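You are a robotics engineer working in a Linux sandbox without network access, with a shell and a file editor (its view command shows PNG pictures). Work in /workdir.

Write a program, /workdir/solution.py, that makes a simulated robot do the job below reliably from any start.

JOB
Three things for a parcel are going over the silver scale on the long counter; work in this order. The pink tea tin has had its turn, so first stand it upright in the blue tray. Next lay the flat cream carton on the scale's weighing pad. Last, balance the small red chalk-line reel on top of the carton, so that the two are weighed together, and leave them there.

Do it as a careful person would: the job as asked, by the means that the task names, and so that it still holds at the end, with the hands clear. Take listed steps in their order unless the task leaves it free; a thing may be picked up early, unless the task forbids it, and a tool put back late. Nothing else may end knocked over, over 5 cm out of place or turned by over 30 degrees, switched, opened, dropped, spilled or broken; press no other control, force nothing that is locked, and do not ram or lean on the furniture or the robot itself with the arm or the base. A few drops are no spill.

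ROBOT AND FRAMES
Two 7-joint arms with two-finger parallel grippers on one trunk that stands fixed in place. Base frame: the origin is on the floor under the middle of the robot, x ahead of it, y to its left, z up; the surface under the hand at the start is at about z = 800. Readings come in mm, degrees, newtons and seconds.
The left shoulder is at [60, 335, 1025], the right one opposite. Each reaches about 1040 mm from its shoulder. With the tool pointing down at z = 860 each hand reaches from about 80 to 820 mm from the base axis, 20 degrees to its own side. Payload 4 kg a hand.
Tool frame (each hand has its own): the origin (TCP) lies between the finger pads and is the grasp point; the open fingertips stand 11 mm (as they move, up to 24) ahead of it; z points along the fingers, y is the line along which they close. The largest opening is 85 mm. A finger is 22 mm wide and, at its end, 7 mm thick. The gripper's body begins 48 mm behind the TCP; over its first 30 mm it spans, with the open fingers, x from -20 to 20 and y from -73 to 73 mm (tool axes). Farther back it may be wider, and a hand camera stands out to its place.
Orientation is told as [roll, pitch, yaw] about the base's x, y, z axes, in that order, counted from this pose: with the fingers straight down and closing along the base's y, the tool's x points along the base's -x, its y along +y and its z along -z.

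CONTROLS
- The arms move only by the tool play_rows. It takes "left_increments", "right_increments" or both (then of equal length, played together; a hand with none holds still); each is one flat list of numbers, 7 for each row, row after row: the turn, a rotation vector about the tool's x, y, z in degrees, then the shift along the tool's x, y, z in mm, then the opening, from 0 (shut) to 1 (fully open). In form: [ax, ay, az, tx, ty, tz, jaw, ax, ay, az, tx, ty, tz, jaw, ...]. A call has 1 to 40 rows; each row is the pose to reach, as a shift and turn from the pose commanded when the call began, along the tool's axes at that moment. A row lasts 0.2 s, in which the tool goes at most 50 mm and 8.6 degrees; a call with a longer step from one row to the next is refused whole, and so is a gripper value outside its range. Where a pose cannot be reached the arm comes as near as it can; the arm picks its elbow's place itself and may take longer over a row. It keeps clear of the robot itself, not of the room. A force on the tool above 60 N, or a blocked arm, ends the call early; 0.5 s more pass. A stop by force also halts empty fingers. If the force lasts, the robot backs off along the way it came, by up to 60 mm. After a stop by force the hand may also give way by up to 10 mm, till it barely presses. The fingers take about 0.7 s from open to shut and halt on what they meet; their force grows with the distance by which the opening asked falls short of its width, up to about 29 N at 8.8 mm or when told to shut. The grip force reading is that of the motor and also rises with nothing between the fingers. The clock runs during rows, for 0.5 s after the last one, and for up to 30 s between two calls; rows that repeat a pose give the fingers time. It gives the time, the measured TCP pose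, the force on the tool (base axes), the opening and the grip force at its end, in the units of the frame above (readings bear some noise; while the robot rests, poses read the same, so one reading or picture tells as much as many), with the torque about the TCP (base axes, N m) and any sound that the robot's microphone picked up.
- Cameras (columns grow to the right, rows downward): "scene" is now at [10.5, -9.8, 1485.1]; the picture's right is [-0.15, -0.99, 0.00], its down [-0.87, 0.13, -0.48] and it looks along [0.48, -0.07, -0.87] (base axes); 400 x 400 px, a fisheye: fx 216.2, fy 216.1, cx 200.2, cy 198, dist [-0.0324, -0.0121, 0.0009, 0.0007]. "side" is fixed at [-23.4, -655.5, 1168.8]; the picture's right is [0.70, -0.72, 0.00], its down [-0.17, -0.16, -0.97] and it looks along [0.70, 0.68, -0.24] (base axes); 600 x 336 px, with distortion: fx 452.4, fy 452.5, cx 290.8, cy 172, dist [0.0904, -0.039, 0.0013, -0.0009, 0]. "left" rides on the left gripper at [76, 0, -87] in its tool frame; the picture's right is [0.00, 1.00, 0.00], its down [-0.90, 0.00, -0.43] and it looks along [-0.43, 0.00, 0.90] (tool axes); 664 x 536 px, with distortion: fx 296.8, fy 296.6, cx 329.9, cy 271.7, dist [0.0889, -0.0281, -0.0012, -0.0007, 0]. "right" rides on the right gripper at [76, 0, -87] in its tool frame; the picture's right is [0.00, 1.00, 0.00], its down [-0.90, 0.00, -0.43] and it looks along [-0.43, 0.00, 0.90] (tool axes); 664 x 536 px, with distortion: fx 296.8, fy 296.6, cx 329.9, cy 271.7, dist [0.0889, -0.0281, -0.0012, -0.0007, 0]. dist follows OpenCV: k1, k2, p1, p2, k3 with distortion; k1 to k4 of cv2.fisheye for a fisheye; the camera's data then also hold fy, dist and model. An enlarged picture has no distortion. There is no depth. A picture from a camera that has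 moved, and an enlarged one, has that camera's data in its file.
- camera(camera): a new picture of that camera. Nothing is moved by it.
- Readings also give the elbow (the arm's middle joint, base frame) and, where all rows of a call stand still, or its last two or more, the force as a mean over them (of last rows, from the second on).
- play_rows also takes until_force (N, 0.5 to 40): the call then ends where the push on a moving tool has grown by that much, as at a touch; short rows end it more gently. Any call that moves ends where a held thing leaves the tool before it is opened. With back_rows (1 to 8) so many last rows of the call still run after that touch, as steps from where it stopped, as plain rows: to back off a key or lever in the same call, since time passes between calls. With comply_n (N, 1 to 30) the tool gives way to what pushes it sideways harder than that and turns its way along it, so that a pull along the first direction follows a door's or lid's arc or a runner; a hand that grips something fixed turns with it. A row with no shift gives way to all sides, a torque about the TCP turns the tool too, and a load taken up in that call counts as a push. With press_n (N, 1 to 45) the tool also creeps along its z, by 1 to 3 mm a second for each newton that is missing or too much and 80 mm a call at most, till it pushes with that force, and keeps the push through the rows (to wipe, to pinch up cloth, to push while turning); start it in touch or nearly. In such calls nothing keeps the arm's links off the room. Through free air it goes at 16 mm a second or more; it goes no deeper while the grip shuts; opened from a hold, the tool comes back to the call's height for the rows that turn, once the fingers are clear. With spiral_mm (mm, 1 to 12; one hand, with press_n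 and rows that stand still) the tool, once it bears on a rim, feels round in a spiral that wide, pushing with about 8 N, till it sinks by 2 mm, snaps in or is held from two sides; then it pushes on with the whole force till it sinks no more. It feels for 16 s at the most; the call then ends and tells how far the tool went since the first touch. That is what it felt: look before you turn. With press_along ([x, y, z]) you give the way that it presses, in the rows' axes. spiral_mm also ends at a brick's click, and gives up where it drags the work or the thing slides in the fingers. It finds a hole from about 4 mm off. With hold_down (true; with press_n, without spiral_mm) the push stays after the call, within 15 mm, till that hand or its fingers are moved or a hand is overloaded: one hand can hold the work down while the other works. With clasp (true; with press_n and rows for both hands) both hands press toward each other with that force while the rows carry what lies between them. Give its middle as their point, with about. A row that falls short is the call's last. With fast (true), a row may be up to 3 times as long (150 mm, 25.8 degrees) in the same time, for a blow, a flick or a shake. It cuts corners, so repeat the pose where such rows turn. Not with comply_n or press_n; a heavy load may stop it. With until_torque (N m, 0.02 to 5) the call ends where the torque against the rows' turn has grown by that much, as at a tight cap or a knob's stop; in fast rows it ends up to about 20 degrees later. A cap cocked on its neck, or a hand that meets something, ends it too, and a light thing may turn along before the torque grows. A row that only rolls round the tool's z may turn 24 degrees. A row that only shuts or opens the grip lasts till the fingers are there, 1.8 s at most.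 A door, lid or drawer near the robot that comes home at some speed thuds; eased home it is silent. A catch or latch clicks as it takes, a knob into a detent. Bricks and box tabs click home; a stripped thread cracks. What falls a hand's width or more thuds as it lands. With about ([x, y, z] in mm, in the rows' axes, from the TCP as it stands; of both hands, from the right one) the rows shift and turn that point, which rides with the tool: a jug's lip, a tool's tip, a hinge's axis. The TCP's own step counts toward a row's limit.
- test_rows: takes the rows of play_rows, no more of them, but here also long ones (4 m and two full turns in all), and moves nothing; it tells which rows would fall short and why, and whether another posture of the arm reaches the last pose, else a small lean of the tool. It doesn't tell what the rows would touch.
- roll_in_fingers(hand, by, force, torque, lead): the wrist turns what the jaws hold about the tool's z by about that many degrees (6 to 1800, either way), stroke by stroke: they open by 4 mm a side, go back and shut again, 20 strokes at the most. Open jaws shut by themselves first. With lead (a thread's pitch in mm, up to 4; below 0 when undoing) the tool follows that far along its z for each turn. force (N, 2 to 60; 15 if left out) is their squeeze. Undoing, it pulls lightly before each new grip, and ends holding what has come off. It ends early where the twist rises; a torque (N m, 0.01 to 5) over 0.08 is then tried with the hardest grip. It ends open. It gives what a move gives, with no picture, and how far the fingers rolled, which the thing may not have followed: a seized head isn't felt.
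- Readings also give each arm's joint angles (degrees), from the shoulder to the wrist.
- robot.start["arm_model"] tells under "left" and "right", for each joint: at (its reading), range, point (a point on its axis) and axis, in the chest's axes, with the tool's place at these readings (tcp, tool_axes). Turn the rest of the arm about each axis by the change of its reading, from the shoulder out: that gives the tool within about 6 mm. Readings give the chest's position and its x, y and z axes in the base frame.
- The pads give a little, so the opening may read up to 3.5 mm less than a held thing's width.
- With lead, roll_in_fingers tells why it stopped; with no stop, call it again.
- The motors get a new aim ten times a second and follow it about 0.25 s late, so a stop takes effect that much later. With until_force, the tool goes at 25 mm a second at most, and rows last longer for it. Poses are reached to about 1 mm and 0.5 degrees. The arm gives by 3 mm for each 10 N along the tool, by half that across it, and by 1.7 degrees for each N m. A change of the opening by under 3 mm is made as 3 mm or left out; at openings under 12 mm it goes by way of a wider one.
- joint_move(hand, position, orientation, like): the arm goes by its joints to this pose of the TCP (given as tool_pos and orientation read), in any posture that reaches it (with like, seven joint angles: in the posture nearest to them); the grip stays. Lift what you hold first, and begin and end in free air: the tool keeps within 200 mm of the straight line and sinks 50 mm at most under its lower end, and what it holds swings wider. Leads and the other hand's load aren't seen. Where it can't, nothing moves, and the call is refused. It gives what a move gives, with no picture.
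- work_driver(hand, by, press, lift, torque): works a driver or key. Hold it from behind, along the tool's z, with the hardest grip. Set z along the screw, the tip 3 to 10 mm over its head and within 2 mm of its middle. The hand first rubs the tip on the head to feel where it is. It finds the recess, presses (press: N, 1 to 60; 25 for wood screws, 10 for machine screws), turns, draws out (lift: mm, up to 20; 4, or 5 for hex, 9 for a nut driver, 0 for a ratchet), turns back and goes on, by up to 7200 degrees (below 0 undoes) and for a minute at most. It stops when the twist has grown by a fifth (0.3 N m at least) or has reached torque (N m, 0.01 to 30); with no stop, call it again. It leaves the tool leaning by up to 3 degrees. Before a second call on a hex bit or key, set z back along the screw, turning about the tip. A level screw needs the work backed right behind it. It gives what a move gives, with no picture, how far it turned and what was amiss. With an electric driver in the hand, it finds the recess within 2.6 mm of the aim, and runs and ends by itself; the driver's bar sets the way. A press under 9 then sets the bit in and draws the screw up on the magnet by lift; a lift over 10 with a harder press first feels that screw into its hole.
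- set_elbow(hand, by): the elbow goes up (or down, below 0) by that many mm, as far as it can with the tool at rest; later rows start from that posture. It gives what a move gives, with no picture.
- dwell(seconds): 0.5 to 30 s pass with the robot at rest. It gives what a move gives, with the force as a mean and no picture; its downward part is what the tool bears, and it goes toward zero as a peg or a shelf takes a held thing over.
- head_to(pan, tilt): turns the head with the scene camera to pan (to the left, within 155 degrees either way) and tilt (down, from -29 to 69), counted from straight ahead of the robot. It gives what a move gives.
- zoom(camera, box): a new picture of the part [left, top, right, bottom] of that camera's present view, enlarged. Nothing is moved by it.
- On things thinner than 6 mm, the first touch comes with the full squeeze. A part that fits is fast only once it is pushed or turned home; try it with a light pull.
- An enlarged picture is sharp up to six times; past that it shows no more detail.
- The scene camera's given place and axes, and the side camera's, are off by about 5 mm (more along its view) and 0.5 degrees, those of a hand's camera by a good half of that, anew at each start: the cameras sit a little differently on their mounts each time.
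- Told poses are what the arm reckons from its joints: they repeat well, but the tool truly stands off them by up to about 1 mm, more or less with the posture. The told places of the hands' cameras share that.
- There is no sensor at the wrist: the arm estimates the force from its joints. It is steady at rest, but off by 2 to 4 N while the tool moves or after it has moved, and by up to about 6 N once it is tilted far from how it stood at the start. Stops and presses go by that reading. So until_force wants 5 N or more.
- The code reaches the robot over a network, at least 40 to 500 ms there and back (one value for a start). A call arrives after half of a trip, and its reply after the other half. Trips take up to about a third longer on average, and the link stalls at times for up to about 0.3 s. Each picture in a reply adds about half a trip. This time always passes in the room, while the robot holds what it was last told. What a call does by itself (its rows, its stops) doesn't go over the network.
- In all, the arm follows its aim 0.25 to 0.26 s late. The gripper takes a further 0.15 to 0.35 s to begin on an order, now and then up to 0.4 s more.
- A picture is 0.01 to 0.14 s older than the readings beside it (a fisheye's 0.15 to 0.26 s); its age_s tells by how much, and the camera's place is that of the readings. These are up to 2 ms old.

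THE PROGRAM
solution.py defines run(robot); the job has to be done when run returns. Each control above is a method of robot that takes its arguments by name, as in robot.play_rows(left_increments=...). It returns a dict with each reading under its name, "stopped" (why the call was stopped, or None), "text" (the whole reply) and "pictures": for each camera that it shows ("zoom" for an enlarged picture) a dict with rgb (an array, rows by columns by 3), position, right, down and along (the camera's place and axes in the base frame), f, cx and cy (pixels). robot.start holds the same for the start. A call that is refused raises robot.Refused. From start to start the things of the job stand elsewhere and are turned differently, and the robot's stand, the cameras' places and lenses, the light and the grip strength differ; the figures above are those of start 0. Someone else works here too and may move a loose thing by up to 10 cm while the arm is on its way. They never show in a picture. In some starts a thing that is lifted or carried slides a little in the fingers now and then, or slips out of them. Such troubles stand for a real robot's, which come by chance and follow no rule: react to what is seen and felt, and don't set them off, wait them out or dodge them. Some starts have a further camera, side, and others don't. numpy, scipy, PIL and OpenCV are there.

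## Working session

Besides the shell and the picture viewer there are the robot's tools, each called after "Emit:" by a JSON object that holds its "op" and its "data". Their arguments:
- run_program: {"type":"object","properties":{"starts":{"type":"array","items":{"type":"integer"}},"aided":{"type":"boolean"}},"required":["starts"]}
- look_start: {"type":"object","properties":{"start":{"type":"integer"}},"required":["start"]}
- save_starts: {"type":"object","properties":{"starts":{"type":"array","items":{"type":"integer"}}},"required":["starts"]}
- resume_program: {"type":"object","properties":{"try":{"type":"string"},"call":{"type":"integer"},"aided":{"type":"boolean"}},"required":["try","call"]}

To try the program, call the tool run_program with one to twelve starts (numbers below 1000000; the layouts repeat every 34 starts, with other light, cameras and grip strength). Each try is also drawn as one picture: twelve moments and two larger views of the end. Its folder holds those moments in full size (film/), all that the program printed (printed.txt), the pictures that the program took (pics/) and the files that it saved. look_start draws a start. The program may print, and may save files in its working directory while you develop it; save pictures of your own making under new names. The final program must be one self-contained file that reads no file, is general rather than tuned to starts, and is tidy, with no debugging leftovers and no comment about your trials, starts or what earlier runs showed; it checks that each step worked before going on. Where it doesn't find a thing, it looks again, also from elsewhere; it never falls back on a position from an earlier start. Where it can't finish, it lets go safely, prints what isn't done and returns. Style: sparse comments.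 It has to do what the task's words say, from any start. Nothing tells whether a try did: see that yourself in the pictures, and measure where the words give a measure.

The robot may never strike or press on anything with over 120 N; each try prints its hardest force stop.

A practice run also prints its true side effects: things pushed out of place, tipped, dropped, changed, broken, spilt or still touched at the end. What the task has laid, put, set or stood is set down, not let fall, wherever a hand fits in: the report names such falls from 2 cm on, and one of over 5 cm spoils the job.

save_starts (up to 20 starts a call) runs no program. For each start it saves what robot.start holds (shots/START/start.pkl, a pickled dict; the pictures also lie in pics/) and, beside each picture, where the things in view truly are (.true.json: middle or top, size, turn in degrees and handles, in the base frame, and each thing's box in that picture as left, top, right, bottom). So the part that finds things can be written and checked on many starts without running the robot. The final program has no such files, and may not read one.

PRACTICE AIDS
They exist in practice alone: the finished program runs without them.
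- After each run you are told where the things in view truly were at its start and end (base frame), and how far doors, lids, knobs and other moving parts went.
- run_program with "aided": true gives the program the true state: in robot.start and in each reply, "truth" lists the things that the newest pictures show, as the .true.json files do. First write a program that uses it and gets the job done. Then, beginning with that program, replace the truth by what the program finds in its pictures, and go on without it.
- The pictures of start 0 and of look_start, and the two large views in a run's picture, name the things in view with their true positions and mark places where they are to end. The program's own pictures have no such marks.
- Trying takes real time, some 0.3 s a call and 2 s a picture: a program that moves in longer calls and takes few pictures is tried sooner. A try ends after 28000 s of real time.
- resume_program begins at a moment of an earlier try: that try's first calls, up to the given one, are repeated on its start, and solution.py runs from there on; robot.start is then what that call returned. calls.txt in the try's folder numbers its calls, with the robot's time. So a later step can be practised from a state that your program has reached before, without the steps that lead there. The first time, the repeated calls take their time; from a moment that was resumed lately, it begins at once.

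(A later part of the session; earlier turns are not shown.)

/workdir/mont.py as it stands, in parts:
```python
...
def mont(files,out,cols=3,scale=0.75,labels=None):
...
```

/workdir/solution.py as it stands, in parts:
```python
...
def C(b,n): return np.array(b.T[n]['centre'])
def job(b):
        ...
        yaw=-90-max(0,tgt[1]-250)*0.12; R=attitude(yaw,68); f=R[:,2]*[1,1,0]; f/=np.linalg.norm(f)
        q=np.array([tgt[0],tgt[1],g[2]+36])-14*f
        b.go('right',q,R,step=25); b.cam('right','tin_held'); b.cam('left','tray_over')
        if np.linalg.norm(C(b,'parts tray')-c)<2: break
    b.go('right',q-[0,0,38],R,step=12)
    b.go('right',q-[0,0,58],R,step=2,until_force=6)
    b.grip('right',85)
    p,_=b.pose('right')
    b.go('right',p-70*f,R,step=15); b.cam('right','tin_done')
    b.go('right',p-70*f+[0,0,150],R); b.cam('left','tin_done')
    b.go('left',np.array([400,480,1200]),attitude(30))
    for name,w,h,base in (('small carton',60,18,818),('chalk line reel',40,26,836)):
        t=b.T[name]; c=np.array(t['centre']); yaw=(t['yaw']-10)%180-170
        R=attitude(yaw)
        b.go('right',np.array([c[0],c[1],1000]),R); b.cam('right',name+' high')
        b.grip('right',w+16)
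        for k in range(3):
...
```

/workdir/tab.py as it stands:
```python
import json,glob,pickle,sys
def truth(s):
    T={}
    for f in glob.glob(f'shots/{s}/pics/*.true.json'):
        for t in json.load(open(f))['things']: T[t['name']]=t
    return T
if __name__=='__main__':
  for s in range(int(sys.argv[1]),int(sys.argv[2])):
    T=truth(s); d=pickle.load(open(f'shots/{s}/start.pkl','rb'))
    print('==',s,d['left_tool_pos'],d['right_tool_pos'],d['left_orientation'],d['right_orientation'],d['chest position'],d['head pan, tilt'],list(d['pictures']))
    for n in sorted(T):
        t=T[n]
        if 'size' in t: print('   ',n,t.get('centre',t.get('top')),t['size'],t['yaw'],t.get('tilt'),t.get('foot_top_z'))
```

```bash
cd /workdir; cat > ds.py <<'E'
import pickle,cv2,glob,numpy as np
def load(d):
    S=pickle.load(open(d+'/shots.pkl','rb'))
    for s in S: s['pic']['rgb']=cv2.imdecode(s['pic']['rgb'],1); s['dir']=d
    return S
E
python3 - <<'E'
from ds import *; from mont import mont
ims=[];lab=[]
for st,tags in ((15,['tin_held','tray_over']),(19,['tin_held']),(5,['small carton held','small carton over']),(13,['small carton over']),(24,['small carton held','small carton over'])):
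    for s in load(f'runs/004_start{st}'):
        if s['tag'] in tags:
            ims.append(s['pic']['rgb'][...,::-1].copy()); lab.append(f"{st} {s['tag']}")
            t=s['truth']['tea tin' if 'carton' not in s['tag'] else 'small carton']; print(st,s['tag'],s['pose'][0],t['centre'],t['yaw'],t['tilt'],t['foot_top_z'],s['truth']['parts tray']['centre'])
mont(ims,'pics/a.png',4,0.55,lab)
E
```

```text
15 tin_held [497.7 220.4 923.7] [498.0, 223.0, 890.0] -89.0 20 [825.0, 956.0] [480.0, 454.0, 820.0]
15 tin_held [527.5 440.8 922.6] [528.0, 444.0, 890.0] -113.0 21 [824.0, 956.0] [473.0, 546.0, 820.0]
15 tray_over [ 450.4  299.7 1199.8] [528.0, 444.0, 890.0] -113.0 21 [824.0, 956.0] [473.0, 546.0, 820.0]
15 tin_held [514.5 549.1 924.9] [516.0, 551.0, 892.0] -126.0 21 [826.0, 958.0] [454.0, 661.0, 820.0]
15 tray_over [ 450.3  299.8 1199.8] [516.0, 552.0, 892.0] -126.0 21 [826.0, 958.0] [454.0, 661.0, 820.0]
19 tin_held [498.7 -24.9 923.7] [499.0, -10.0, 910.0] -90.0 0 [854.0, 967.0] [471.0, 260.0, 820.0]
19 tin_held [430.8 213.9 925.2] [430.0, 228.0, 907.0] -90.0 0 [850.0, 963.0] [471.0, 260.0, 820.0]
5 small carton held [ 480.1 -122.4  858.6] [481.0, -122.0, 845.0] 163.0 0 [836.0, 854.0] [480.0, 356.0, 820.0]
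5 small carton over [497.2 135.7 856.8] [497.0, 135.0, 838.0] 90.0 0 [829.0, 848.0] [480.0, 356.0, 820.0]
13 small carton over [449.4  89.1 857. ] [449.0, 89.0, 835.0] 90.0 0 [826.0, 844.0] [339.0, 342.0, 820.0]
24 small carton held [ 670.2 -253.6  858.1] [670.0, -254.0, 838.0] -46.0 1 [828.0, 848.0] [530.0, 280.0, 820.0]
24 small carton over [548.3  60.  859.1] [548.0, 59.0, 838.0] -90.0 1 [829.0, 848.0] [530.0, 280.0, 820.0]
```

View /workdir/pics/a.png

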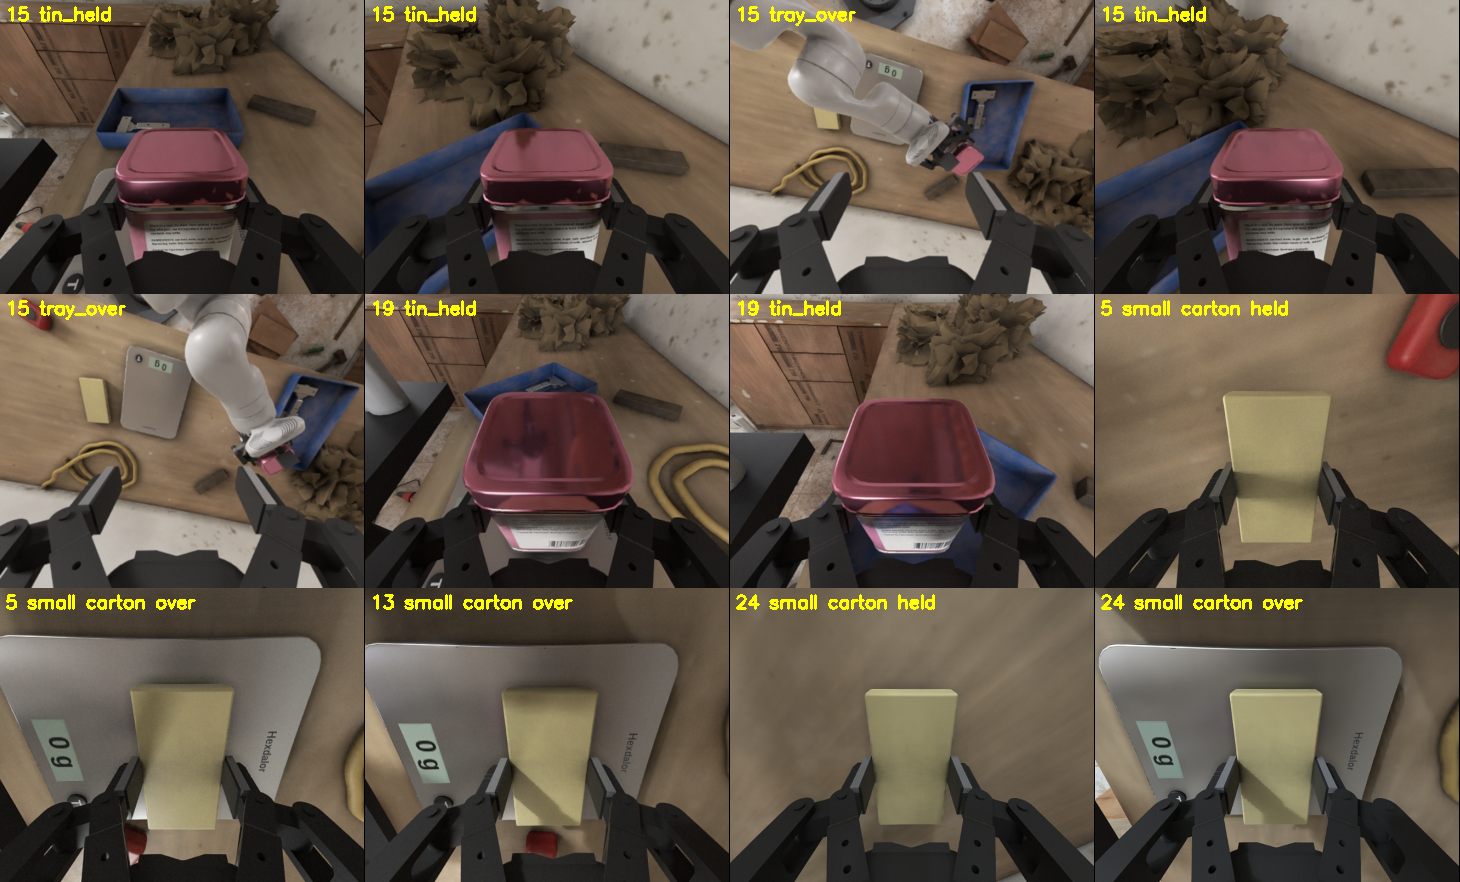

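```bash
cd /workdir; cat >> ds.py <<'E'
from tab import truth
def starts(cams=('left','right'),rng=None):
    out=[]
    for d in sorted(glob.glob('shots/*'),key=lambda x:int(x.split('/')[1])):
        s=int(d.split('/')[1])
        if rng is not None and s not in rng: continue
        D=pickle.load(open(d+'/start.pkl','rb'))
        for c in cams:
            from scipy.spatial.transform import Rotation as Rot
            pose=(np.array(D[c+'_tool_pos']),Rot.from_euler('xyz',D[c+'_orientation'],degrees=True).as_matrix()@np.diag([-1.,1,-1]))
            out.append(dict(tag='start',cam=c,pic=D['pictures'][c],truth=truth(s),dir=d,pose=pose,width=85.))
    return out
def runs(pat='runs/004_*'):
    return [s for d in sorted(glob.glob(pat)) for s in load(d)]
def proj(p,P):
    M=np.array([p['right'],p['down'],p['along']]); Q=(np.asarray(P,float)-p['position'])@M.T
    K=np.array([[p['f'],0,p['cx']],[0,p['fy'],p['cy']],[0,0,1]])
    return cv2.projectPoints(Q.reshape(-1,1,3),np.zeros(3),np.zeros(3),K,np.array(p['dist'],float))[0].reshape(-1,2)
E
cat > stat.py <<'E'
from ds import *
import matplotlib; matplotlib.use('Agg'); import matplotlib.pyplot as plt
E
python3 -c "import matplotlib" ; rm stat.py; cat > cstat.py <<'E'
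from ds import *
S=starts()+[s for s in runs() if s['tag'] in('survey','tin_high','tin_pre','small carton high','small carton low','chalk line reel low','small carton done','tray')]
rng=np.random.default_rng(0)
W=800
img=np.full((W,2*W,3),255,np.uint8)
cols={'small carton':(0,200,200),'chalk line reel':(0,0,255),'lid':(255,0,255),'parts tray':(255,0,0),'parts scale':(90,90,90),'table':(0,140,0),'disp':(200,200,0)}
refs=[]
def chroma(rgb):
    L=np.log(cv2.GaussianBlur(rgb.astype(np.float32),(0,0),1.0)+8); return np.dstack([L[...,0]-L[...,1],L[...,1]-L[...,2],L[...,1]])
allp={k:[] for k in cols}
for s in S:
    p=s['pic']; C=chroma(p['rgb'])
    top=C[:330].reshape(-1,3); warm=(top[:,1]>0.12)&(top[:,0]>-0.05)&(top[:,0]<0.4)&(top[:,2]>4)
    ref=np.median(top[warm],0); refs.append(ref)
    def samp(t,u,v,z):
        a=np.radians(t['yaw']); c=t['centre']
        P=np.c_[c[0]+u*np.cos(a)-v*np.sin(a),c[1]+u*np.sin(a)+v*np.cos(a),np.full(len(u),z)]
        if ((P-p['position'])@p['along']).min()<50: return np.zeros((0,3))
        q=proj(p,P).round().astype(int); ok=(q[:,0]>5)&(q[:,0]<660)&(q[:,1]>5)&(q[:,1]<320)
        return C[q[ok,1],q[ok,0]]-ref
    T=s['truth']; n=12; U=lambda a,b:rng.uniform(a,b,n)
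    try:
        allp['small carton'].append(samp(T['small carton'],U(-50,50),U(-20,20),T['small carton']['foot_top_z'][1]))
        allp['chalk line reel'].append(samp(T['chalk line reel'],U(17,21)*rng.choice([-1,1],n),U(-10,10),826))
        allp['lid'].append(samp(T['lid'],U(-32,32),U(-32,32),T['lid']['foot_top_z'][1]))
        if s['tag'] in('start','survey') and s['cam']=='left':
            allp['parts tray'].append(samp(T['parts tray'],U(20,100),U(-50,50),804))
        if s['tag'] in('small carton done','tray') :
            allp['parts scale'].append(samp(T['parts scale'],U(-70,70),U(-40,-25),818));allp['parts scale'].append(samp(T['parts scale'],U(-70,70),U(60,95),818))
        if s['tag'] in('start','survey','small carton done'):
            allp['disp'].append(samp(T['parts scale'],U(-30,30),U(-76,-72),818))
        if s['cam']=='right' and s['tag'] in('start','survey','small carton high','small carton low'):
            allp['table'].append(samp(T['small carton'],U(-70,70),U(42,55)*rng.choice([-1,1],n),800));allp['table'].append(samp(T['small carton'],U(-70,70),U(42,55)*rng.choice([-1,1],n),800))
    except KeyError as e: pass
refs=np.array(refs); print(np.percentile(refs,[0,5,50,95,100],axis=0).round(2))
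for k,v in allp.items():
    v=np.vstack(v); print(k,len(v)); print(np.percentile(v,[2,10,50,90,98],axis=0).round(2).T)
    for a,b,l in v:
        cv2.circle(img,(int(300+a*300),int(300-b*300)),1,cols[k],-1)
        x,y=int(W+400+a*900),int(400-b*900)
        if x>W: cv2.circle(img,(x,y),1,cols[k],-1)
for g in np.arange(-1,1.6,0.5): cv2.line(img,(int(300+g*300),0),(int(300+g*300),W),(200,200,200)); cv2.line(img,(0,int(300-g*300)),(W,int(300-g*300)),(200,200,200))
for g in np.arange(-.4,.41,0.1): cv2.line(img,(int(W+400+g*900),0),(int(W+400+g*900),W),(200,200,200)); cv2.line(img,(W,int(400-g*900)),(2*W,int(400-g*900)),(200,200,200))
cv2.imwrite('pics/a.png',img)
E
python3 cstat.py
```

```text
[[0.05 0.16 4.36]
 [0.07 0.17 4.5 ]
 [0.15 0.22 4.74]
 [0.19 0.26 4.99]
 [0.21 0.29 5.16]]
small carton 1183
[[-0.13 -0.09 -0.07 -0.06 -0.04]
 [-0.2   0.07  0.1   0.12  0.14]
 [-1.02  0.18  0.34  0.47  0.62]]
chalk line reel 1300
[[ 0.01  0.37  0.54  0.67  0.74]
 [-0.21 -0.15 -0.11 -0.08 -0.03]
 [-0.88 -0.75 -0.53 -0.22  0.01]]
lid 1353
[[ 0.16  0.32  0.43  0.5   0.52]
 [-0.36 -0.32 -0.29 -0.23 -0.18]
 [-0.89 -0.8  -0.58 -0.2   0.34]]
parts tray 611
[[-0.35 -0.3  -0.22 -0.15 -0.13]
 [-0.57 -0.54 -0.47 -0.4  -0.36]
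 [-0.87 -0.7  -0.53 -0.33  0.03]]
parts scale 566
[[-0.14 -0.11 -0.07  0.05  0.47]
 [-0.29 -0.21 -0.14 -0.1  -0.08]
 [-0.6  -0.41 -0.07  0.12  0.26]]
table 1444
[[-0.02 -0.01  0.    0.02  0.06]
 [-0.02 -0.01  0.01  0.04  0.08]
 [-0.57 -0.42 -0.11  0.08  0.17]]
disp 1384
[[-0.22 -0.21 -0.13 -0.03  0.01]
 [-0.18 -0.15 -0.12 -0.1  -0.08]
 [-0.48 -0.31  0.01  0.25  0.4 ]]Traceback (most recent call last):
  File "<string>", line 1, in <module>
    import matplotlib
ModuleNotFoundError: No module named 'matplotlib'
```

View /workdir/pics/a.png

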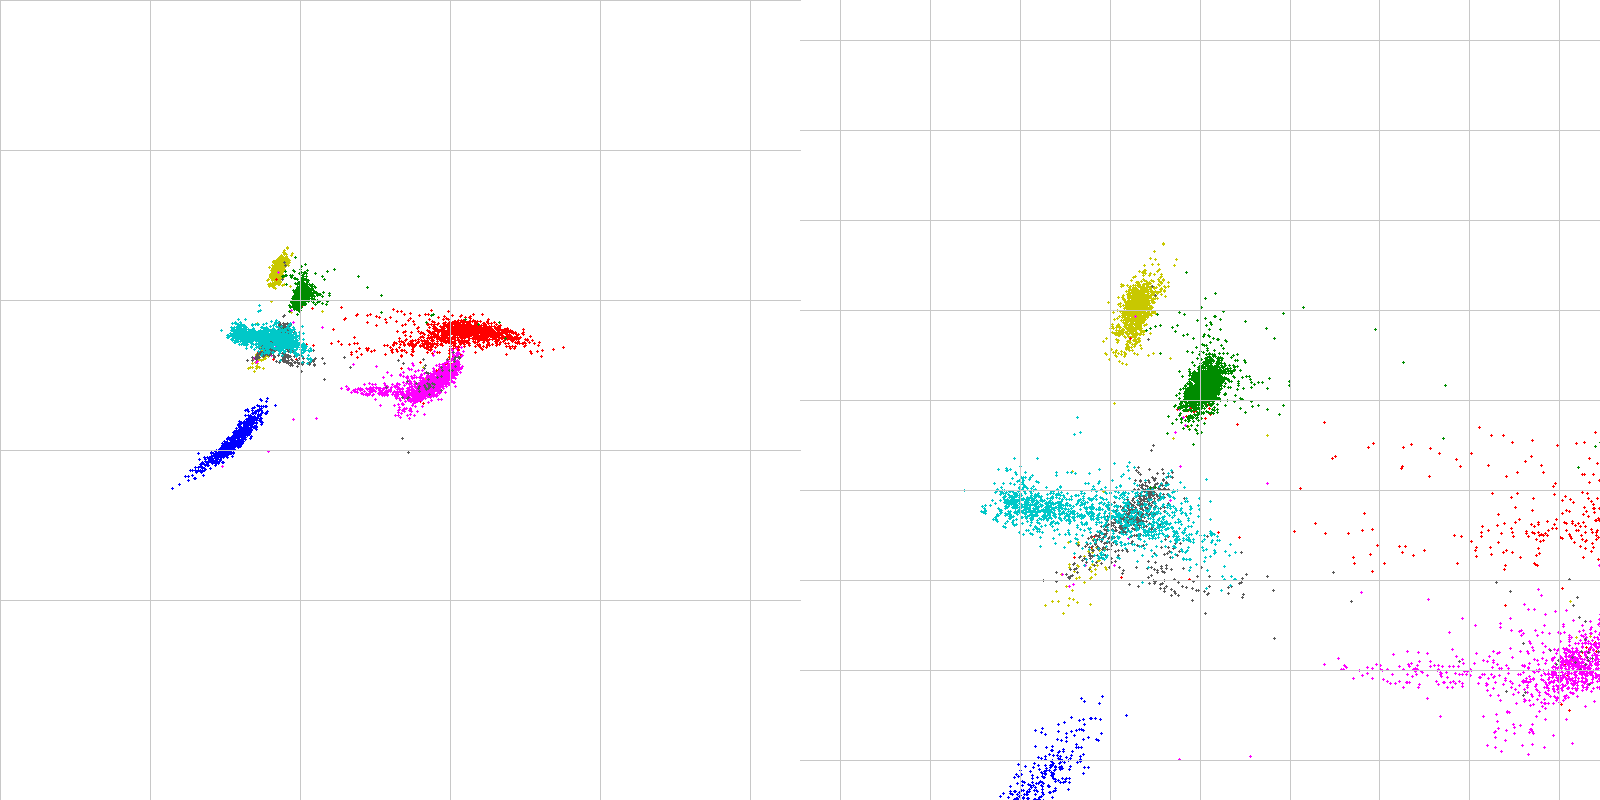

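```bash
cd /workdir; cat > vision.py <<'E'
from dataclasses import dataclass

import cv2
import numpy as np
from scipy.optimize import least_squares
from scipy.spatial.transform import Rotation

# ---------------------------------------------------------------- geometry

COUNTER = 800.0
UP = np.array([0.0, 0.0, 1.0])
TOOL_DOWN = np.diag([-1.0, 1.0, -1.0])
FULL_OPENING = 85.0


def turn(axis, degrees):
    return Rotation.from_euler(axis, degrees, degrees=True).as_matrix()


def heading(degrees):
    return turn("z", degrees)[:, 0]


def wrap(degrees, period=360.0):
    return (degrees + period / 2) % period - period / 2


def attitude(yaw, lean=0.0):
    """Tool axes: turned by yaw, the fingers raised by lean toward the camera's side."""
    return turn("z", yaw) @ turn("y", lean) @ TOOL_DOWN


def fingertip(opening):
    """How far the fingertips stand ahead of the TCP; they swing on 57 mm links."""
    return np.sqrt(57.0 ** 2 - (opening / 2 - 5) ** 2) - 32


def box(x, y, z):
    return np.array([(a, b, c) for a in x for b in y for c in z], float)


def rounded_box(size, corner, bevel):
    half = np.array(size) / 2
    points = []
    for rise in np.radians([0, 30, 60, 90]):
        radius = corner - bevel * (1 - np.cos(rise))
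        for a in np.radians([0, 22.5, 45, 67.5, 90]):
            points.append([half[0] - corner + radius * np.cos(a),
                           half[1] - corner + radius * np.sin(a),
                           half[2] - bevel * (1 - np.sin(rise))])
    signs = box((-1, 1), (-1, 1), (-1, 1))
    return (signs[:, None] * np.array(points)).reshape(-1, 3)


# ---------------------------------------------------------------- things

class Thing:
    """A rounded box and its colour. colour(view) is positive on the thing."""

    def __init__(self, name, size, corner, bevel, colour, fill):
        self.name, self.size, self.colour, self.fill = name, np.array(size, float), colour, fill
        self.points = rounded_box(size, corner, bevel)


@dataclass
class Sighting:
    centre: np.ndarray
    axes: np.ndarray
    support: float = 0.0
    seen: float = 0.0
    fill: float = 0.0

    @property
    def yaw(self):
        return np.degrees(np.arctan2(self.axes[1, 0], self.axes[0, 0]))


def pink(v):
    return np.minimum(v.red - 0.07, -0.13 - v.yellow) / 0.06


def red(v):
    return np.minimum((v.red - 0.24) / 0.15, (v.yellow + 0.22) / 0.05)


def blue(v):
    return np.minimum((-0.27 - v.yellow) / 0.1, (-0.04 - v.red) / 0.06)


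def cream(v):
    return np.minimum((v.yellow - v.red - 0.075) / 0.06, (0.1 * v.yellow - 0.035 - v.red) / 0.025)


def silver(v):
    return np.minimum((-0.055 - v.yellow) / 0.04, -np.maximum(blue(v), red(v)))


LID = Thing("tin", (82, 82, 18), 15, 2, pink, 0.7)
TRAY = Thing("tray", (260, 160, 40), 5, 1, blue, 0.5)
SCALE = Thing("scale", (220, 170, 8), 18, 1, silver, 0.5)
CARTON = Thing("carton", (120, 60, 18), 1.5, 1.5, cream, 0.6)
REEL = Thing("reel", (55, 40, 24), 9, 5, red, 0.5)


# ---------------------------------------------------------------- vision

class View:
    """An undistorted hand-camera picture, with colours counted from the counter's."""

    def __init__(self, picture, tool, opening):
        self.eye = np.array(picture["position"], float)
        self.axes = np.array([picture["right"], picture["down"], picture["along"]], float)
        self.tool = tool
        self.lens = np.array([[picture["f"], 0, picture["cx"]],
                              [0, picture.get("fy", picture["f"]), picture["cy"]],
                              [0, 0, 1]])
        rgb = cv2.undistort(picture["rgb"], self.lens, np.array(picture.get("dist", [0] * 5), float))
        rgb = cv2.GaussianBlur(rgb.astype(np.float32), (0, 0), 1.0)
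        logs = np.log(rgb + 8)
        redness, yellowness = logs[..., 0] - logs[..., 1], logs[..., 1] - logs[..., 2]
        self.clear = self.unblocked(rgb.shape[:2], opening)
        wood = self.clear & (yellowness > 0.14) & (yellowness < 0.4) & (redness > 0) & (redness < 0.3)
        wood &= (rgb[..., 1] > 50) & (yellowness - redness < 0.25)
        if wood.sum() < 500:
            wood = self.clear
        self.red = redness - np.median(redness[wood])
        self.yellow = yellowness - np.median(yellowness[wood])
        self.light = logs[..., 1] - np.median(logs[..., 1][wood])
        self.rgb = rgb

    def unblocked(self, shape, opening):
        """Pixels that the hand's own gripper does not cover."""
        mask = np.zeros(shape, np.uint8)
        mask[3:-3, 3:-3] = 1
        gap, tip = opening / 2, fingertip(opening)
        parts = [box((-22, 22), (-45, 45), (-75, -62))]
        for side in (-1, 1):
            pad = box((-13, 13), (gap - 2, gap + 10), (tip - 42, tip + 2))
            link = np.vstack([box((-20, 20), (gap - 2, gap + 28), (tip - 58, tip - 38)),
                              box((-20, 20), (8, 75), (-75, -70))])
            parts += [pad * (1, side, 1), link * (1, side, 1)]
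        position, axes = self.tool
        for part in parts:
            self.paint(mask, part @ axes.T + position, 0)
        return mask > 0

    def paint(self, mask, points, value):
        cv2.fillConvexPoly(mask, cv2.convexHull(np.round(self.project(points)).astype(np.int32)), value)

    def depth(self, points):
        return (points - self.eye) @ self.axes[2]

    def project(self, points):
        rays = (points - self.eye) @ self.axes.T @ self.lens.T
        return rays[..., :2] / np.maximum(rays[..., 2:], 1.0)

    def match(self, colour):
        """+1 where the colour is, -1 where it is not, 0 where the view is blocked."""
        return (np.clip(colour(self), -1, 1) * self.clear).astype(np.float32)

    def sample(self, image, pixels):
        pixels = np.clip(pixels, -10, 5000).astype(np.float32)
        return cv2.remap(image.astype(np.float32), pixels[..., 0], pixels[..., 1], cv2.INTER_LINEAR)


def floor_plan(centre, axes, half, step):
    """A grid of points in the plane of the first two axes, rows along the first."""
    u, v = np.meshgrid(*(np.arange(-(h // step), h // step + 1) * step for h in half), indexing="ij")
    return centre + u[..., None] * axes[:, 0] + v[..., None] * axes[:, 1]


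def candidates(view, match, size, height, count=3):
    """Level places and turns at which a patch of the colour has about this size."""
    step = max(2.0, min(size[:2]) / 20)
    grid = floor_plan(np.array([570.0, 0.0, height]), np.eye(3), (400, 760), step)
    plan = view.sample(match, view.project(grid))
    margin = max(10.0, 0.15 * min(size[:2]))
    reach = np.hypot(*size[:2]) / 2 + margin
    offsets = floor_plan(np.zeros(3), np.eye(3), (reach, reach), step)
    yaws = np.arange(0, 90 if size[0] == size[1] else 180, 7.5)
    scores = []
    for yaw in yaws:
        beyond = (np.abs(offsets @ turn("z", yaw))[..., :2] - size[:2] / 2).max(-1)
        inside, ring = beyond < 0, (beyond > 0) & (beyond < margin)
        kernel = inside / inside.sum() - 0.7 * ring / ring.sum()
        scores.append(cv2.filter2D(plan, -1, kernel.astype(np.float32), borderType=cv2.BORDER_CONSTANT))
    best, which = np.max(scores, 0), np.argmax(scores, 0)
    for _ in range(count):
        cell = np.unravel_index(best.argmax(), best.shape)
        if best[cell] < 0.4:
            return
        yield Sighting(grid[cell], turn("z", yaws[which[cell]]))
        best[np.linalg.norm(grid - grid[cell], axis=-1) < min(size[:2]) * 0.7] = -1


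def outline(view, thing, centre, axes, count=120):
    """Points along the silhouette, in the thing's frame, with their pixels and outward normals."""
    pixels = view.project(thing.points @ axes.T + centre)
    hull = cv2.convexHull(pixels.astype(np.float32), returnPoints=False).ravel()
    start, end = hull, np.roll(hull, -1)
    edges = pixels[end] - pixels[start]
    lengths = np.linalg.norm(edges, axis=1) + 1e-9
    ends = np.cumsum(lengths)
    marks = (np.arange(count) + 0.5) / count * ends[-1]
    edge = np.searchsorted(ends, marks)
    share = (1 - (ends[edge] - marks) / lengths[edge])[:, None]
    points = thing.points[start[edge]] * (1 - share) + thing.points[end[edge]] * share
    at = view.project(points @ axes.T + centre)
    normals = edges[edge][:, ::-1] * (1, -1) / lengths[edge, None]
    normals *= np.sign(((at - at.mean(0)) * normals).sum(1))[:, None]
    return points, at, normals


def edge_offsets(view, match, pixels, normals, reach):
    """Along each normal, the offset in pixels at which the colour ends, and whether it does."""
    steps = np.arange(-int(reach) - 4, int(reach) + 4.5, 0.5)
    lines = pixels[:, None] + steps[:, None] * normals[:, None]
    profile = view.sample(match, lines)
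    kernel = np.array([[1, 2, 3, 4, 5, 6, 6, 0, -6, -6, -5, -4, -3, -2, -1]], np.float32) / 54
    drop = cv2.filter2D(profile, -1, kernel, borderType=cv2.BORDER_REPLICATE)
    clear = cv2.erode(view.sample(view.clear, lines), np.ones((1, 13), np.uint8)) > 0.99
    drop *= clear & (np.abs(steps) <= reach)
    best = (drop * (1 - 0.4 * (steps / reach) ** 2)).argmax(1)
    return steps[best], drop[np.arange(len(best)), best] > 0.35, clear[:, len(steps) // 2]


LEVEL = ([(1, 0, 0), (0, 1, 0)], [(0, 0, 1)])


def fit(view, thing, guess, freedom=LEVEL, match=None, reaches=(16, 10, 6, 4, 3)):
    """Shifts and turns the guess along the given axes till its silhouette lies on the colour's edge."""
    match = view.match(thing.colour) if match is None else match
    shifts, turns = (np.array(axes, float).reshape(-1, 3) for axes in freedom)
    centre, axes = guess.centre, guess.axes

    def moved(p):
        spin = Rotation.from_rotvec(p[len(shifts):] @ turns, degrees=True).as_matrix()
        return centre + p[:len(shifts)] @ shifts, spin @ axes

    if view.depth(thing.points @ axes.T + centre).min() < 15:
        return Sighting(centre, axes)
    zoom = view.lens[0, 0] / view.depth(centre)
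    for reach in reaches:
        points, pixels, normals = outline(view, thing, centre, axes)
        offsets, found, _ = edge_offsets(view, match, pixels, normals, max(3.0, reach * zoom))
        if found.sum() < 20:
            return Sighting(centre, axes)

        def misses(p):
            c, r = moved(p)
            gaps = ((view.project(points @ r.T + c) - pixels) * normals).sum(1) - offsets
            return np.concatenate([gaps[found], 0.05 * p])

        solved = least_squares(misses, np.zeros(len(shifts) + len(turns)), loss="cauchy",
                               f_scale=max(0.7, reach * zoom / 4), max_nfev=15)
        centre, axes = moved(solved.x)
    _, pixels, normals = outline(view, thing, centre, axes)
    offsets, found, seen = edge_offsets(view, match, pixels, normals, 3 + 3 * zoom)
    agreed = found & seen & (np.abs(offsets) <= 1.2 + 1.2 * zoom)
    region = np.zeros(match.shape, np.uint8)
    view.paint(region, thing.points @ axes.T + centre, 1)
    inside = match[(region > 0) & view.clear]
    return Sighting(centre, axes, agreed.sum() / max(seen.sum(), 1), seen.mean(),
                    (inside > 0).sum() / max(inside.size, 1))
E
cat > ev.py <<'E'
from ds import *; from vision import *; from mont import mont
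import sys,time
NAMES={'tin':'lid','tray':'parts tray','scale':'parts scale','carton':'small carton','reel':'chalk line reel'}
def tpose(th,T):
    t=T[NAMES[th.name]]; c=np.array(t['centre']); yaw=t['yaw']
    if th is SCALE: c[2]=818-th.size[2]/2; yaw+=90
    if th is REEL: c[2]=c[2]-13+th.size[2]/2
    return c,yaw
def mkview(s): return View(s['pic'],s['pose'],s['width'])
def draw(v,th,sg,im,col=(0,255,0),k=1):
    _,px,_=outline(v,th,sg.centre,sg.axes)
    for p in px: cv2.circle(im,(int(round((p[0]+.5)*k-.5)),int(round((p[1]+.5)*k-.5))),1 if k>1 else 1,col,-1)
def bgr(v): return np.ascontiguousarray(v.rgb[...,::-1].astype(np.uint8))
def best(v,th,z):
    m=v.match(th.colour); r=[fit(v,th,g,match=m) for g in candidates(v,m,th.size,z)]
    return max(r,key=lambda s:s.support*s.seen*min(1,s.fill/th.fill)) if r else None
E
cat > t1.py <<'E'
from ev import *
S=load('runs/004_start5')
ims=[]
for s in S:
    if s['tag'] not in('survey','tin_high','tin_pre','tray_over','small carton low','small carton over','chalk line reel low','chalk line reel done'): continue
    v=mkview(s); im=bgr(v); im[~v.clear]=im[~v.clear]//2+np.uint8([60,0,0])
    for th in (LID,TRAY,SCALE,CARTON,REEL):
        c,yaw=tpose(th,s['truth']); t0=time.time()
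        g=best(v,th,c[2])
        if g is None: continue
        draw(v,th,g,im)
        print(s['tag'],s['cam'],th.name,(g.centre-c).round(1)[:2],round(wrap(g.yaw-yaw,90 if th is LID else 180),1),'sup %.2f seen %.2f fill %.2f'%(g.support,g.seen,g.fill),round(time.time()-t0,2))
    ims.append(im)
mont(ims,'pics/a.png',3,0.8)
E
python3 t1.py
```

```text
survey left tin [-3.7  3.1] 0.7 sup 0.47 seen 1.00 fill 0.87 0.13
survey left tray [-5.9 -1.3] 0.2 sup 0.98 seen 1.00 fill 0.89 0.11
survey left scale [-5.6  0.2] 0.7 sup 0.84 seen 1.00 fill 0.98 0.15
survey left carton [-3.3  8.1] 6.7 sup 0.63 seen 1.00 fill 0.82 0.47
survey left reel [-4.6  0.2] -1.1 sup 0.89 seen 1.00 fill 0.72 0.59
survey right tin [-3.5  2.1] 2.2 sup 0.75 seen 1.00 fill 0.91 0.1
survey right tray [-6.4  5.9] 1.1 sup 0.67 seen 0.33 fill 0.63 0.08
survey right scale [-6.5  2.8] 0.2 sup 0.77 seen 1.00 fill 0.96 0.14
survey right carton [-4.6  0.9] 0.1 sup 1.00 seen 1.00 fill 0.99 0.43
survey right reel [-5.   1.7] 0.0 sup 1.00 seen 1.00 fill 0.82 0.58
tin_high right tin [-0.2  3.9] -1.2 sup 0.95 seen 1.00 fill 0.94 0.14
tin_high right tray [0.9 6.7] 0.8 sup 0.67 seen 1.00 fill 0.79 0.12
tin_high right scale [2.2 1.1] 0.4 sup 0.65 seen 0.80 fill 1.00 0.13
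tin_pre right tin [-0.2  5.7] 0.0 sup 0.99 seen 1.00 fill 0.98 0.13
tin_pre right scale [-18.3 319.9] 89.1 sup 0.40 seen 1.00 fill 0.96 0.13
tray_over left tin [-5.8 -3.5] 1.3 sup 0.67 seen 1.00 fill 0.88 0.12
tray_over left tray [-5.4 -1.5] 0.0 sup 0.59 seen 1.00 fill 0.57 0.08
tray_over left scale [-6.1  0.6] 0.8 sup 0.54 seen 1.00 fill 1.00 0.16
tray_over left reel [-4.6  0.1] 0.3 sup 0.86 seen 1.00 fill 0.70 0.64
small carton low right carton [-2.4  0.6] -0.5 sup 0.99 seen 1.00 fill 1.00 0.49
small carton low right reel [-0.9 -6.8] 87.9 sup 0.42 seen 1.00 fill 0.58 0.55
small carton over right scale [-108.3  -23.4] -88.9 sup 0.64 seen 0.33 fill 0.85 0.08
small carton over right carton [0.2 1. ] 0.3 sup 0.71 seen 0.76 fill 0.93 0.44
chalk line reel low right carton [-31.5 -18.6] 83.1 sup 0.37 seen 0.95 fill 0.52 0.45
chalk line reel low right reel [-1.7  1.1] 0.3 sup 1.00 seen 1.00 fill 0.79 0.6
chalk line reel done right scale [-0.3  3.4] 0.4 sup 0.79 seen 0.90 fill 0.77 0.14
chalk line reel done right reel [0.1 0.8] 0.1 sup 1.00 seen 1.00 fill 0.78 0.62
```

View /workdir/pics/a.png

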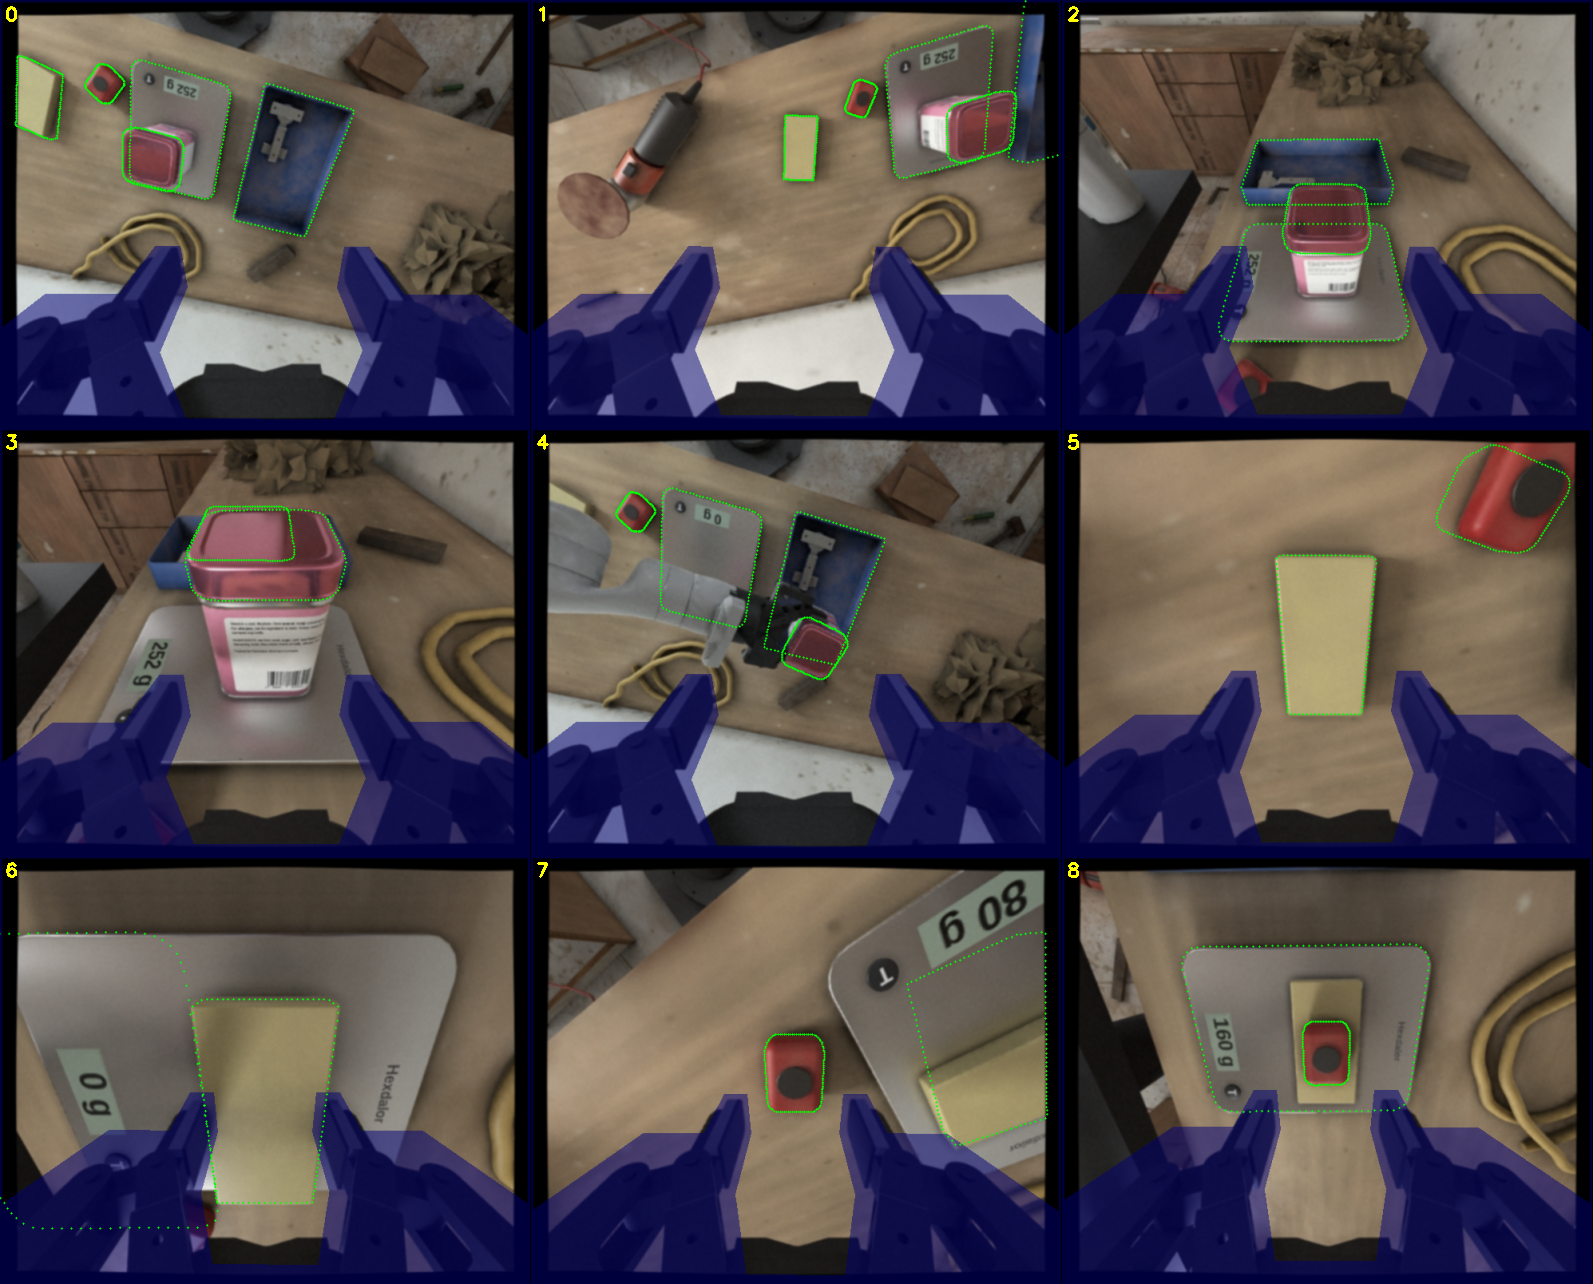

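```bash
cd /workdir; python3 - <<'E'
s=open('vision.py').read()
s=s.replace('''        rgb = cv2.undistort(picture["rgb"], self.lens, np.array(picture.get("dist", [0] * 5), float))
        rgb = cv2.GaussianBlur(rgb.astype(np.float32), (0, 0), 1.0)
''','''        dist = np.array(picture["dist"], float)
        rgb = cv2.undistort(picture["rgb"].astype(np.float32), self.lens, dist)
        rgb = cv2.GaussianBlur(rgb, (0, 0), 1.0)
        framed = cv2.undistort(np.ones(rgb.shape[:2], np.float32), self.lens, dist) > 0.99
        self.framed = cv2.erode(framed.astype(np.uint8), np.ones((5, 5), np.uint8), borderValue=0)
''')
s=s.replace("self.clear = self.unblocked(rgb.shape[:2], opening)","self.clear = self.unblocked(opening)")
s=s.replace("def unblocked(self, shape, opening):","def unblocked(self, opening):")
s=s.replace('''        mask = np.zeros(shape, np.uint8)
        mask[3:-3, 3:-3] = 1
''','''        mask = self.framed.copy()
''')
s=s.replace("box((-22, 22), (-45, 45), (-75, -62))","box((-22, 22), (-45, 45), (-75, -52))")
open('vision.py','w').write(s)
E
cat > cal.py <<'E'
from ev import *
import pickle
out={}
for d in sorted(glob.glob('runs/004_*')):
    obs=[]
    for s in load(d):
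        if s['cam']!='right': continue
        use={'survey':[CARTON,REEL],'tin_high':[LID],'tin_pre':[LID],'tin_done':[LID],'small carton done':[CARTON],'small carton high':[CARTON],'small carton low':[CARTON],'chalk line reel high':[REEL],'chalk line reel low':[REEL],'chalk line reel done':[REEL]}.get(s['tag'],[])
        if not use: continue
        v=mkview(s)
        for th in use:
            c,yaw=tpose(th,s['truth']); A=turn('z',yaw); m=v.match(th.colour)
            g=fit(v,th,Sighting(c,A),(np.eye(3),[(0,0,1)]),m)
            if g.support<0.8 or np.linalg.norm(g.centre-c)>14: continue
            pts,px,n=outline(v,th,g.centre,g.axes); off,found,seen=edge_offsets(v,m,px,n,4)
            obs.append((v,th,pts[found]@A.T+c,(px+off[:,None]*n)[found],n[found],s['tag']))
    def res(p):
        r=[]
        for v,th,P,px,n,tag in obs:
            R=v.tool[1]; eye=v.eye+R@p[:3]; ax=v.axes@Rotation.from_rotvec(R@p[3:6],degrees=True).as_matrix().T
            q=(P-eye)@ax.T@v.lens.T; q=q[:,:2]/q[:,2:]
            r.append(((q-px)*n).sum(1))
        return np.concatenate(r)
    r=least_squares(res,np.zeros(6),loss='cauchy',f_scale=1.0)
    bias={}; i=0
    for o in obs: bias.setdefault(o[1].name,[]).append(np.median(r.fun[i:i+len(o[2])])); i+=len(o[2])
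    print(d[9:],r.x.round(2),len(obs),np.median(np.abs(r.fun)).round(2),{k:np.round(np.mean(b),1) for k,b in bias.items()}); out[d]=r.x
pickle.dump(out,open('cal.pkl','wb'))
ims=[]
for d in sorted(glob.glob('runs/004_*'))[:4]:
    s=load(d)[1]; im=bgr(mkview(s))[310:520,120:540]; ims.append(cv2.resize(np.uint8(255*(im/255.)**0.6),None,fx=1.8,fy=1.8,interpolation=cv2.INTER_CUBIC))
cv2.imwrite('pics/a.png',np.vstack([np.hstack(ims[:2]),np.hstack(ims[2:])]))
E
python3 cal.py
```

```text
start11 [-3.54 -0.58 -0.21  0.23  0.93  0.25] 9 1.17 {'tin': np.float64(2.2), 'carton': np.float64(-1.0), 'reel': np.float64(-0.3)}
start13 [ 0.08 -1.89 -1.14 -0.12 -0.02  0.08] 12 0.66 {'carton': np.float64(-0.4), 'reel': np.float64(-0.1), 'tin': np.float64(2.3)}
start15 [ 2.7   1.71 -6.1   0.02 -0.25  0.65] 11 0.81 {'carton': np.float64(-0.4), 'reel': np.float64(-2.2), 'tin': np.float64(4.5)}
start18 [-4.97  2.26 -0.69 -0.18 -0.    0.1 ] 10 0.86 {'reel': np.float64(-0.3), 'tin': np.float64(2.3), 'carton': np.float64(-0.8)}
start19 [ 2.28 -2.86 -3.22 -0.15  0.34 -0.68] 10 0.69 {'carton': np.float64(-0.6), 'reel': np.float64(-0.2), 'tin': np.float64(2.2)}
start2 [-1.86 -0.83 -0.42 -0.18  0.08 -0.41] 10 0.67 {'carton': np.float64(-0.4), 'reel': np.float64(-0.0), 'tin': np.float64(4.8)}
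start22 [-3.81  0.05  2.56 -0.29  0.02  0.18] 11 0.7 {'carton': np.float64(-0.5), 'reel': np.float64(0.1), 'tin': np.float64(3.5)}
start24 [ 2.3  -0.18 -3.96 -0.04 -0.32 -0.26] 10 0.52 {'carton': np.float64(-0.4), 'reel': np.float64(-0.1), 'tin': np.float64(3.8)}
start4 [ 0.39 -1.25 -0.48 -0.26 -0.14 -0.11] 10 0.55 {'carton': np.float64(-0.4), 'reel': np.float64(-0.1), 'tin': np.float64(3.8)}
start5 [-2.06  0.14  2.37 -0.02 -0.25  0.13] 11 0.68 {'carton': np.float64(-0.6), 'reel': np.float64(-0.2), 'tin': np.float64(3.2)}
start6 [ 0.65 -1.72  0.9  -0.13  0.02 -0.23] 11 0.76 {'carton': np.float64(-0.4), 'reel': np.float64(-0.1), 'tin': np.float64(3.6)}
start9 [-0.4  -3.34  4.04 -0.23  0.07  0.21] 9 0.7 {'carton': np.float64(-0.3), 'tin': np.float64(3.7), 'reel': np.float64(-0.5)}
```

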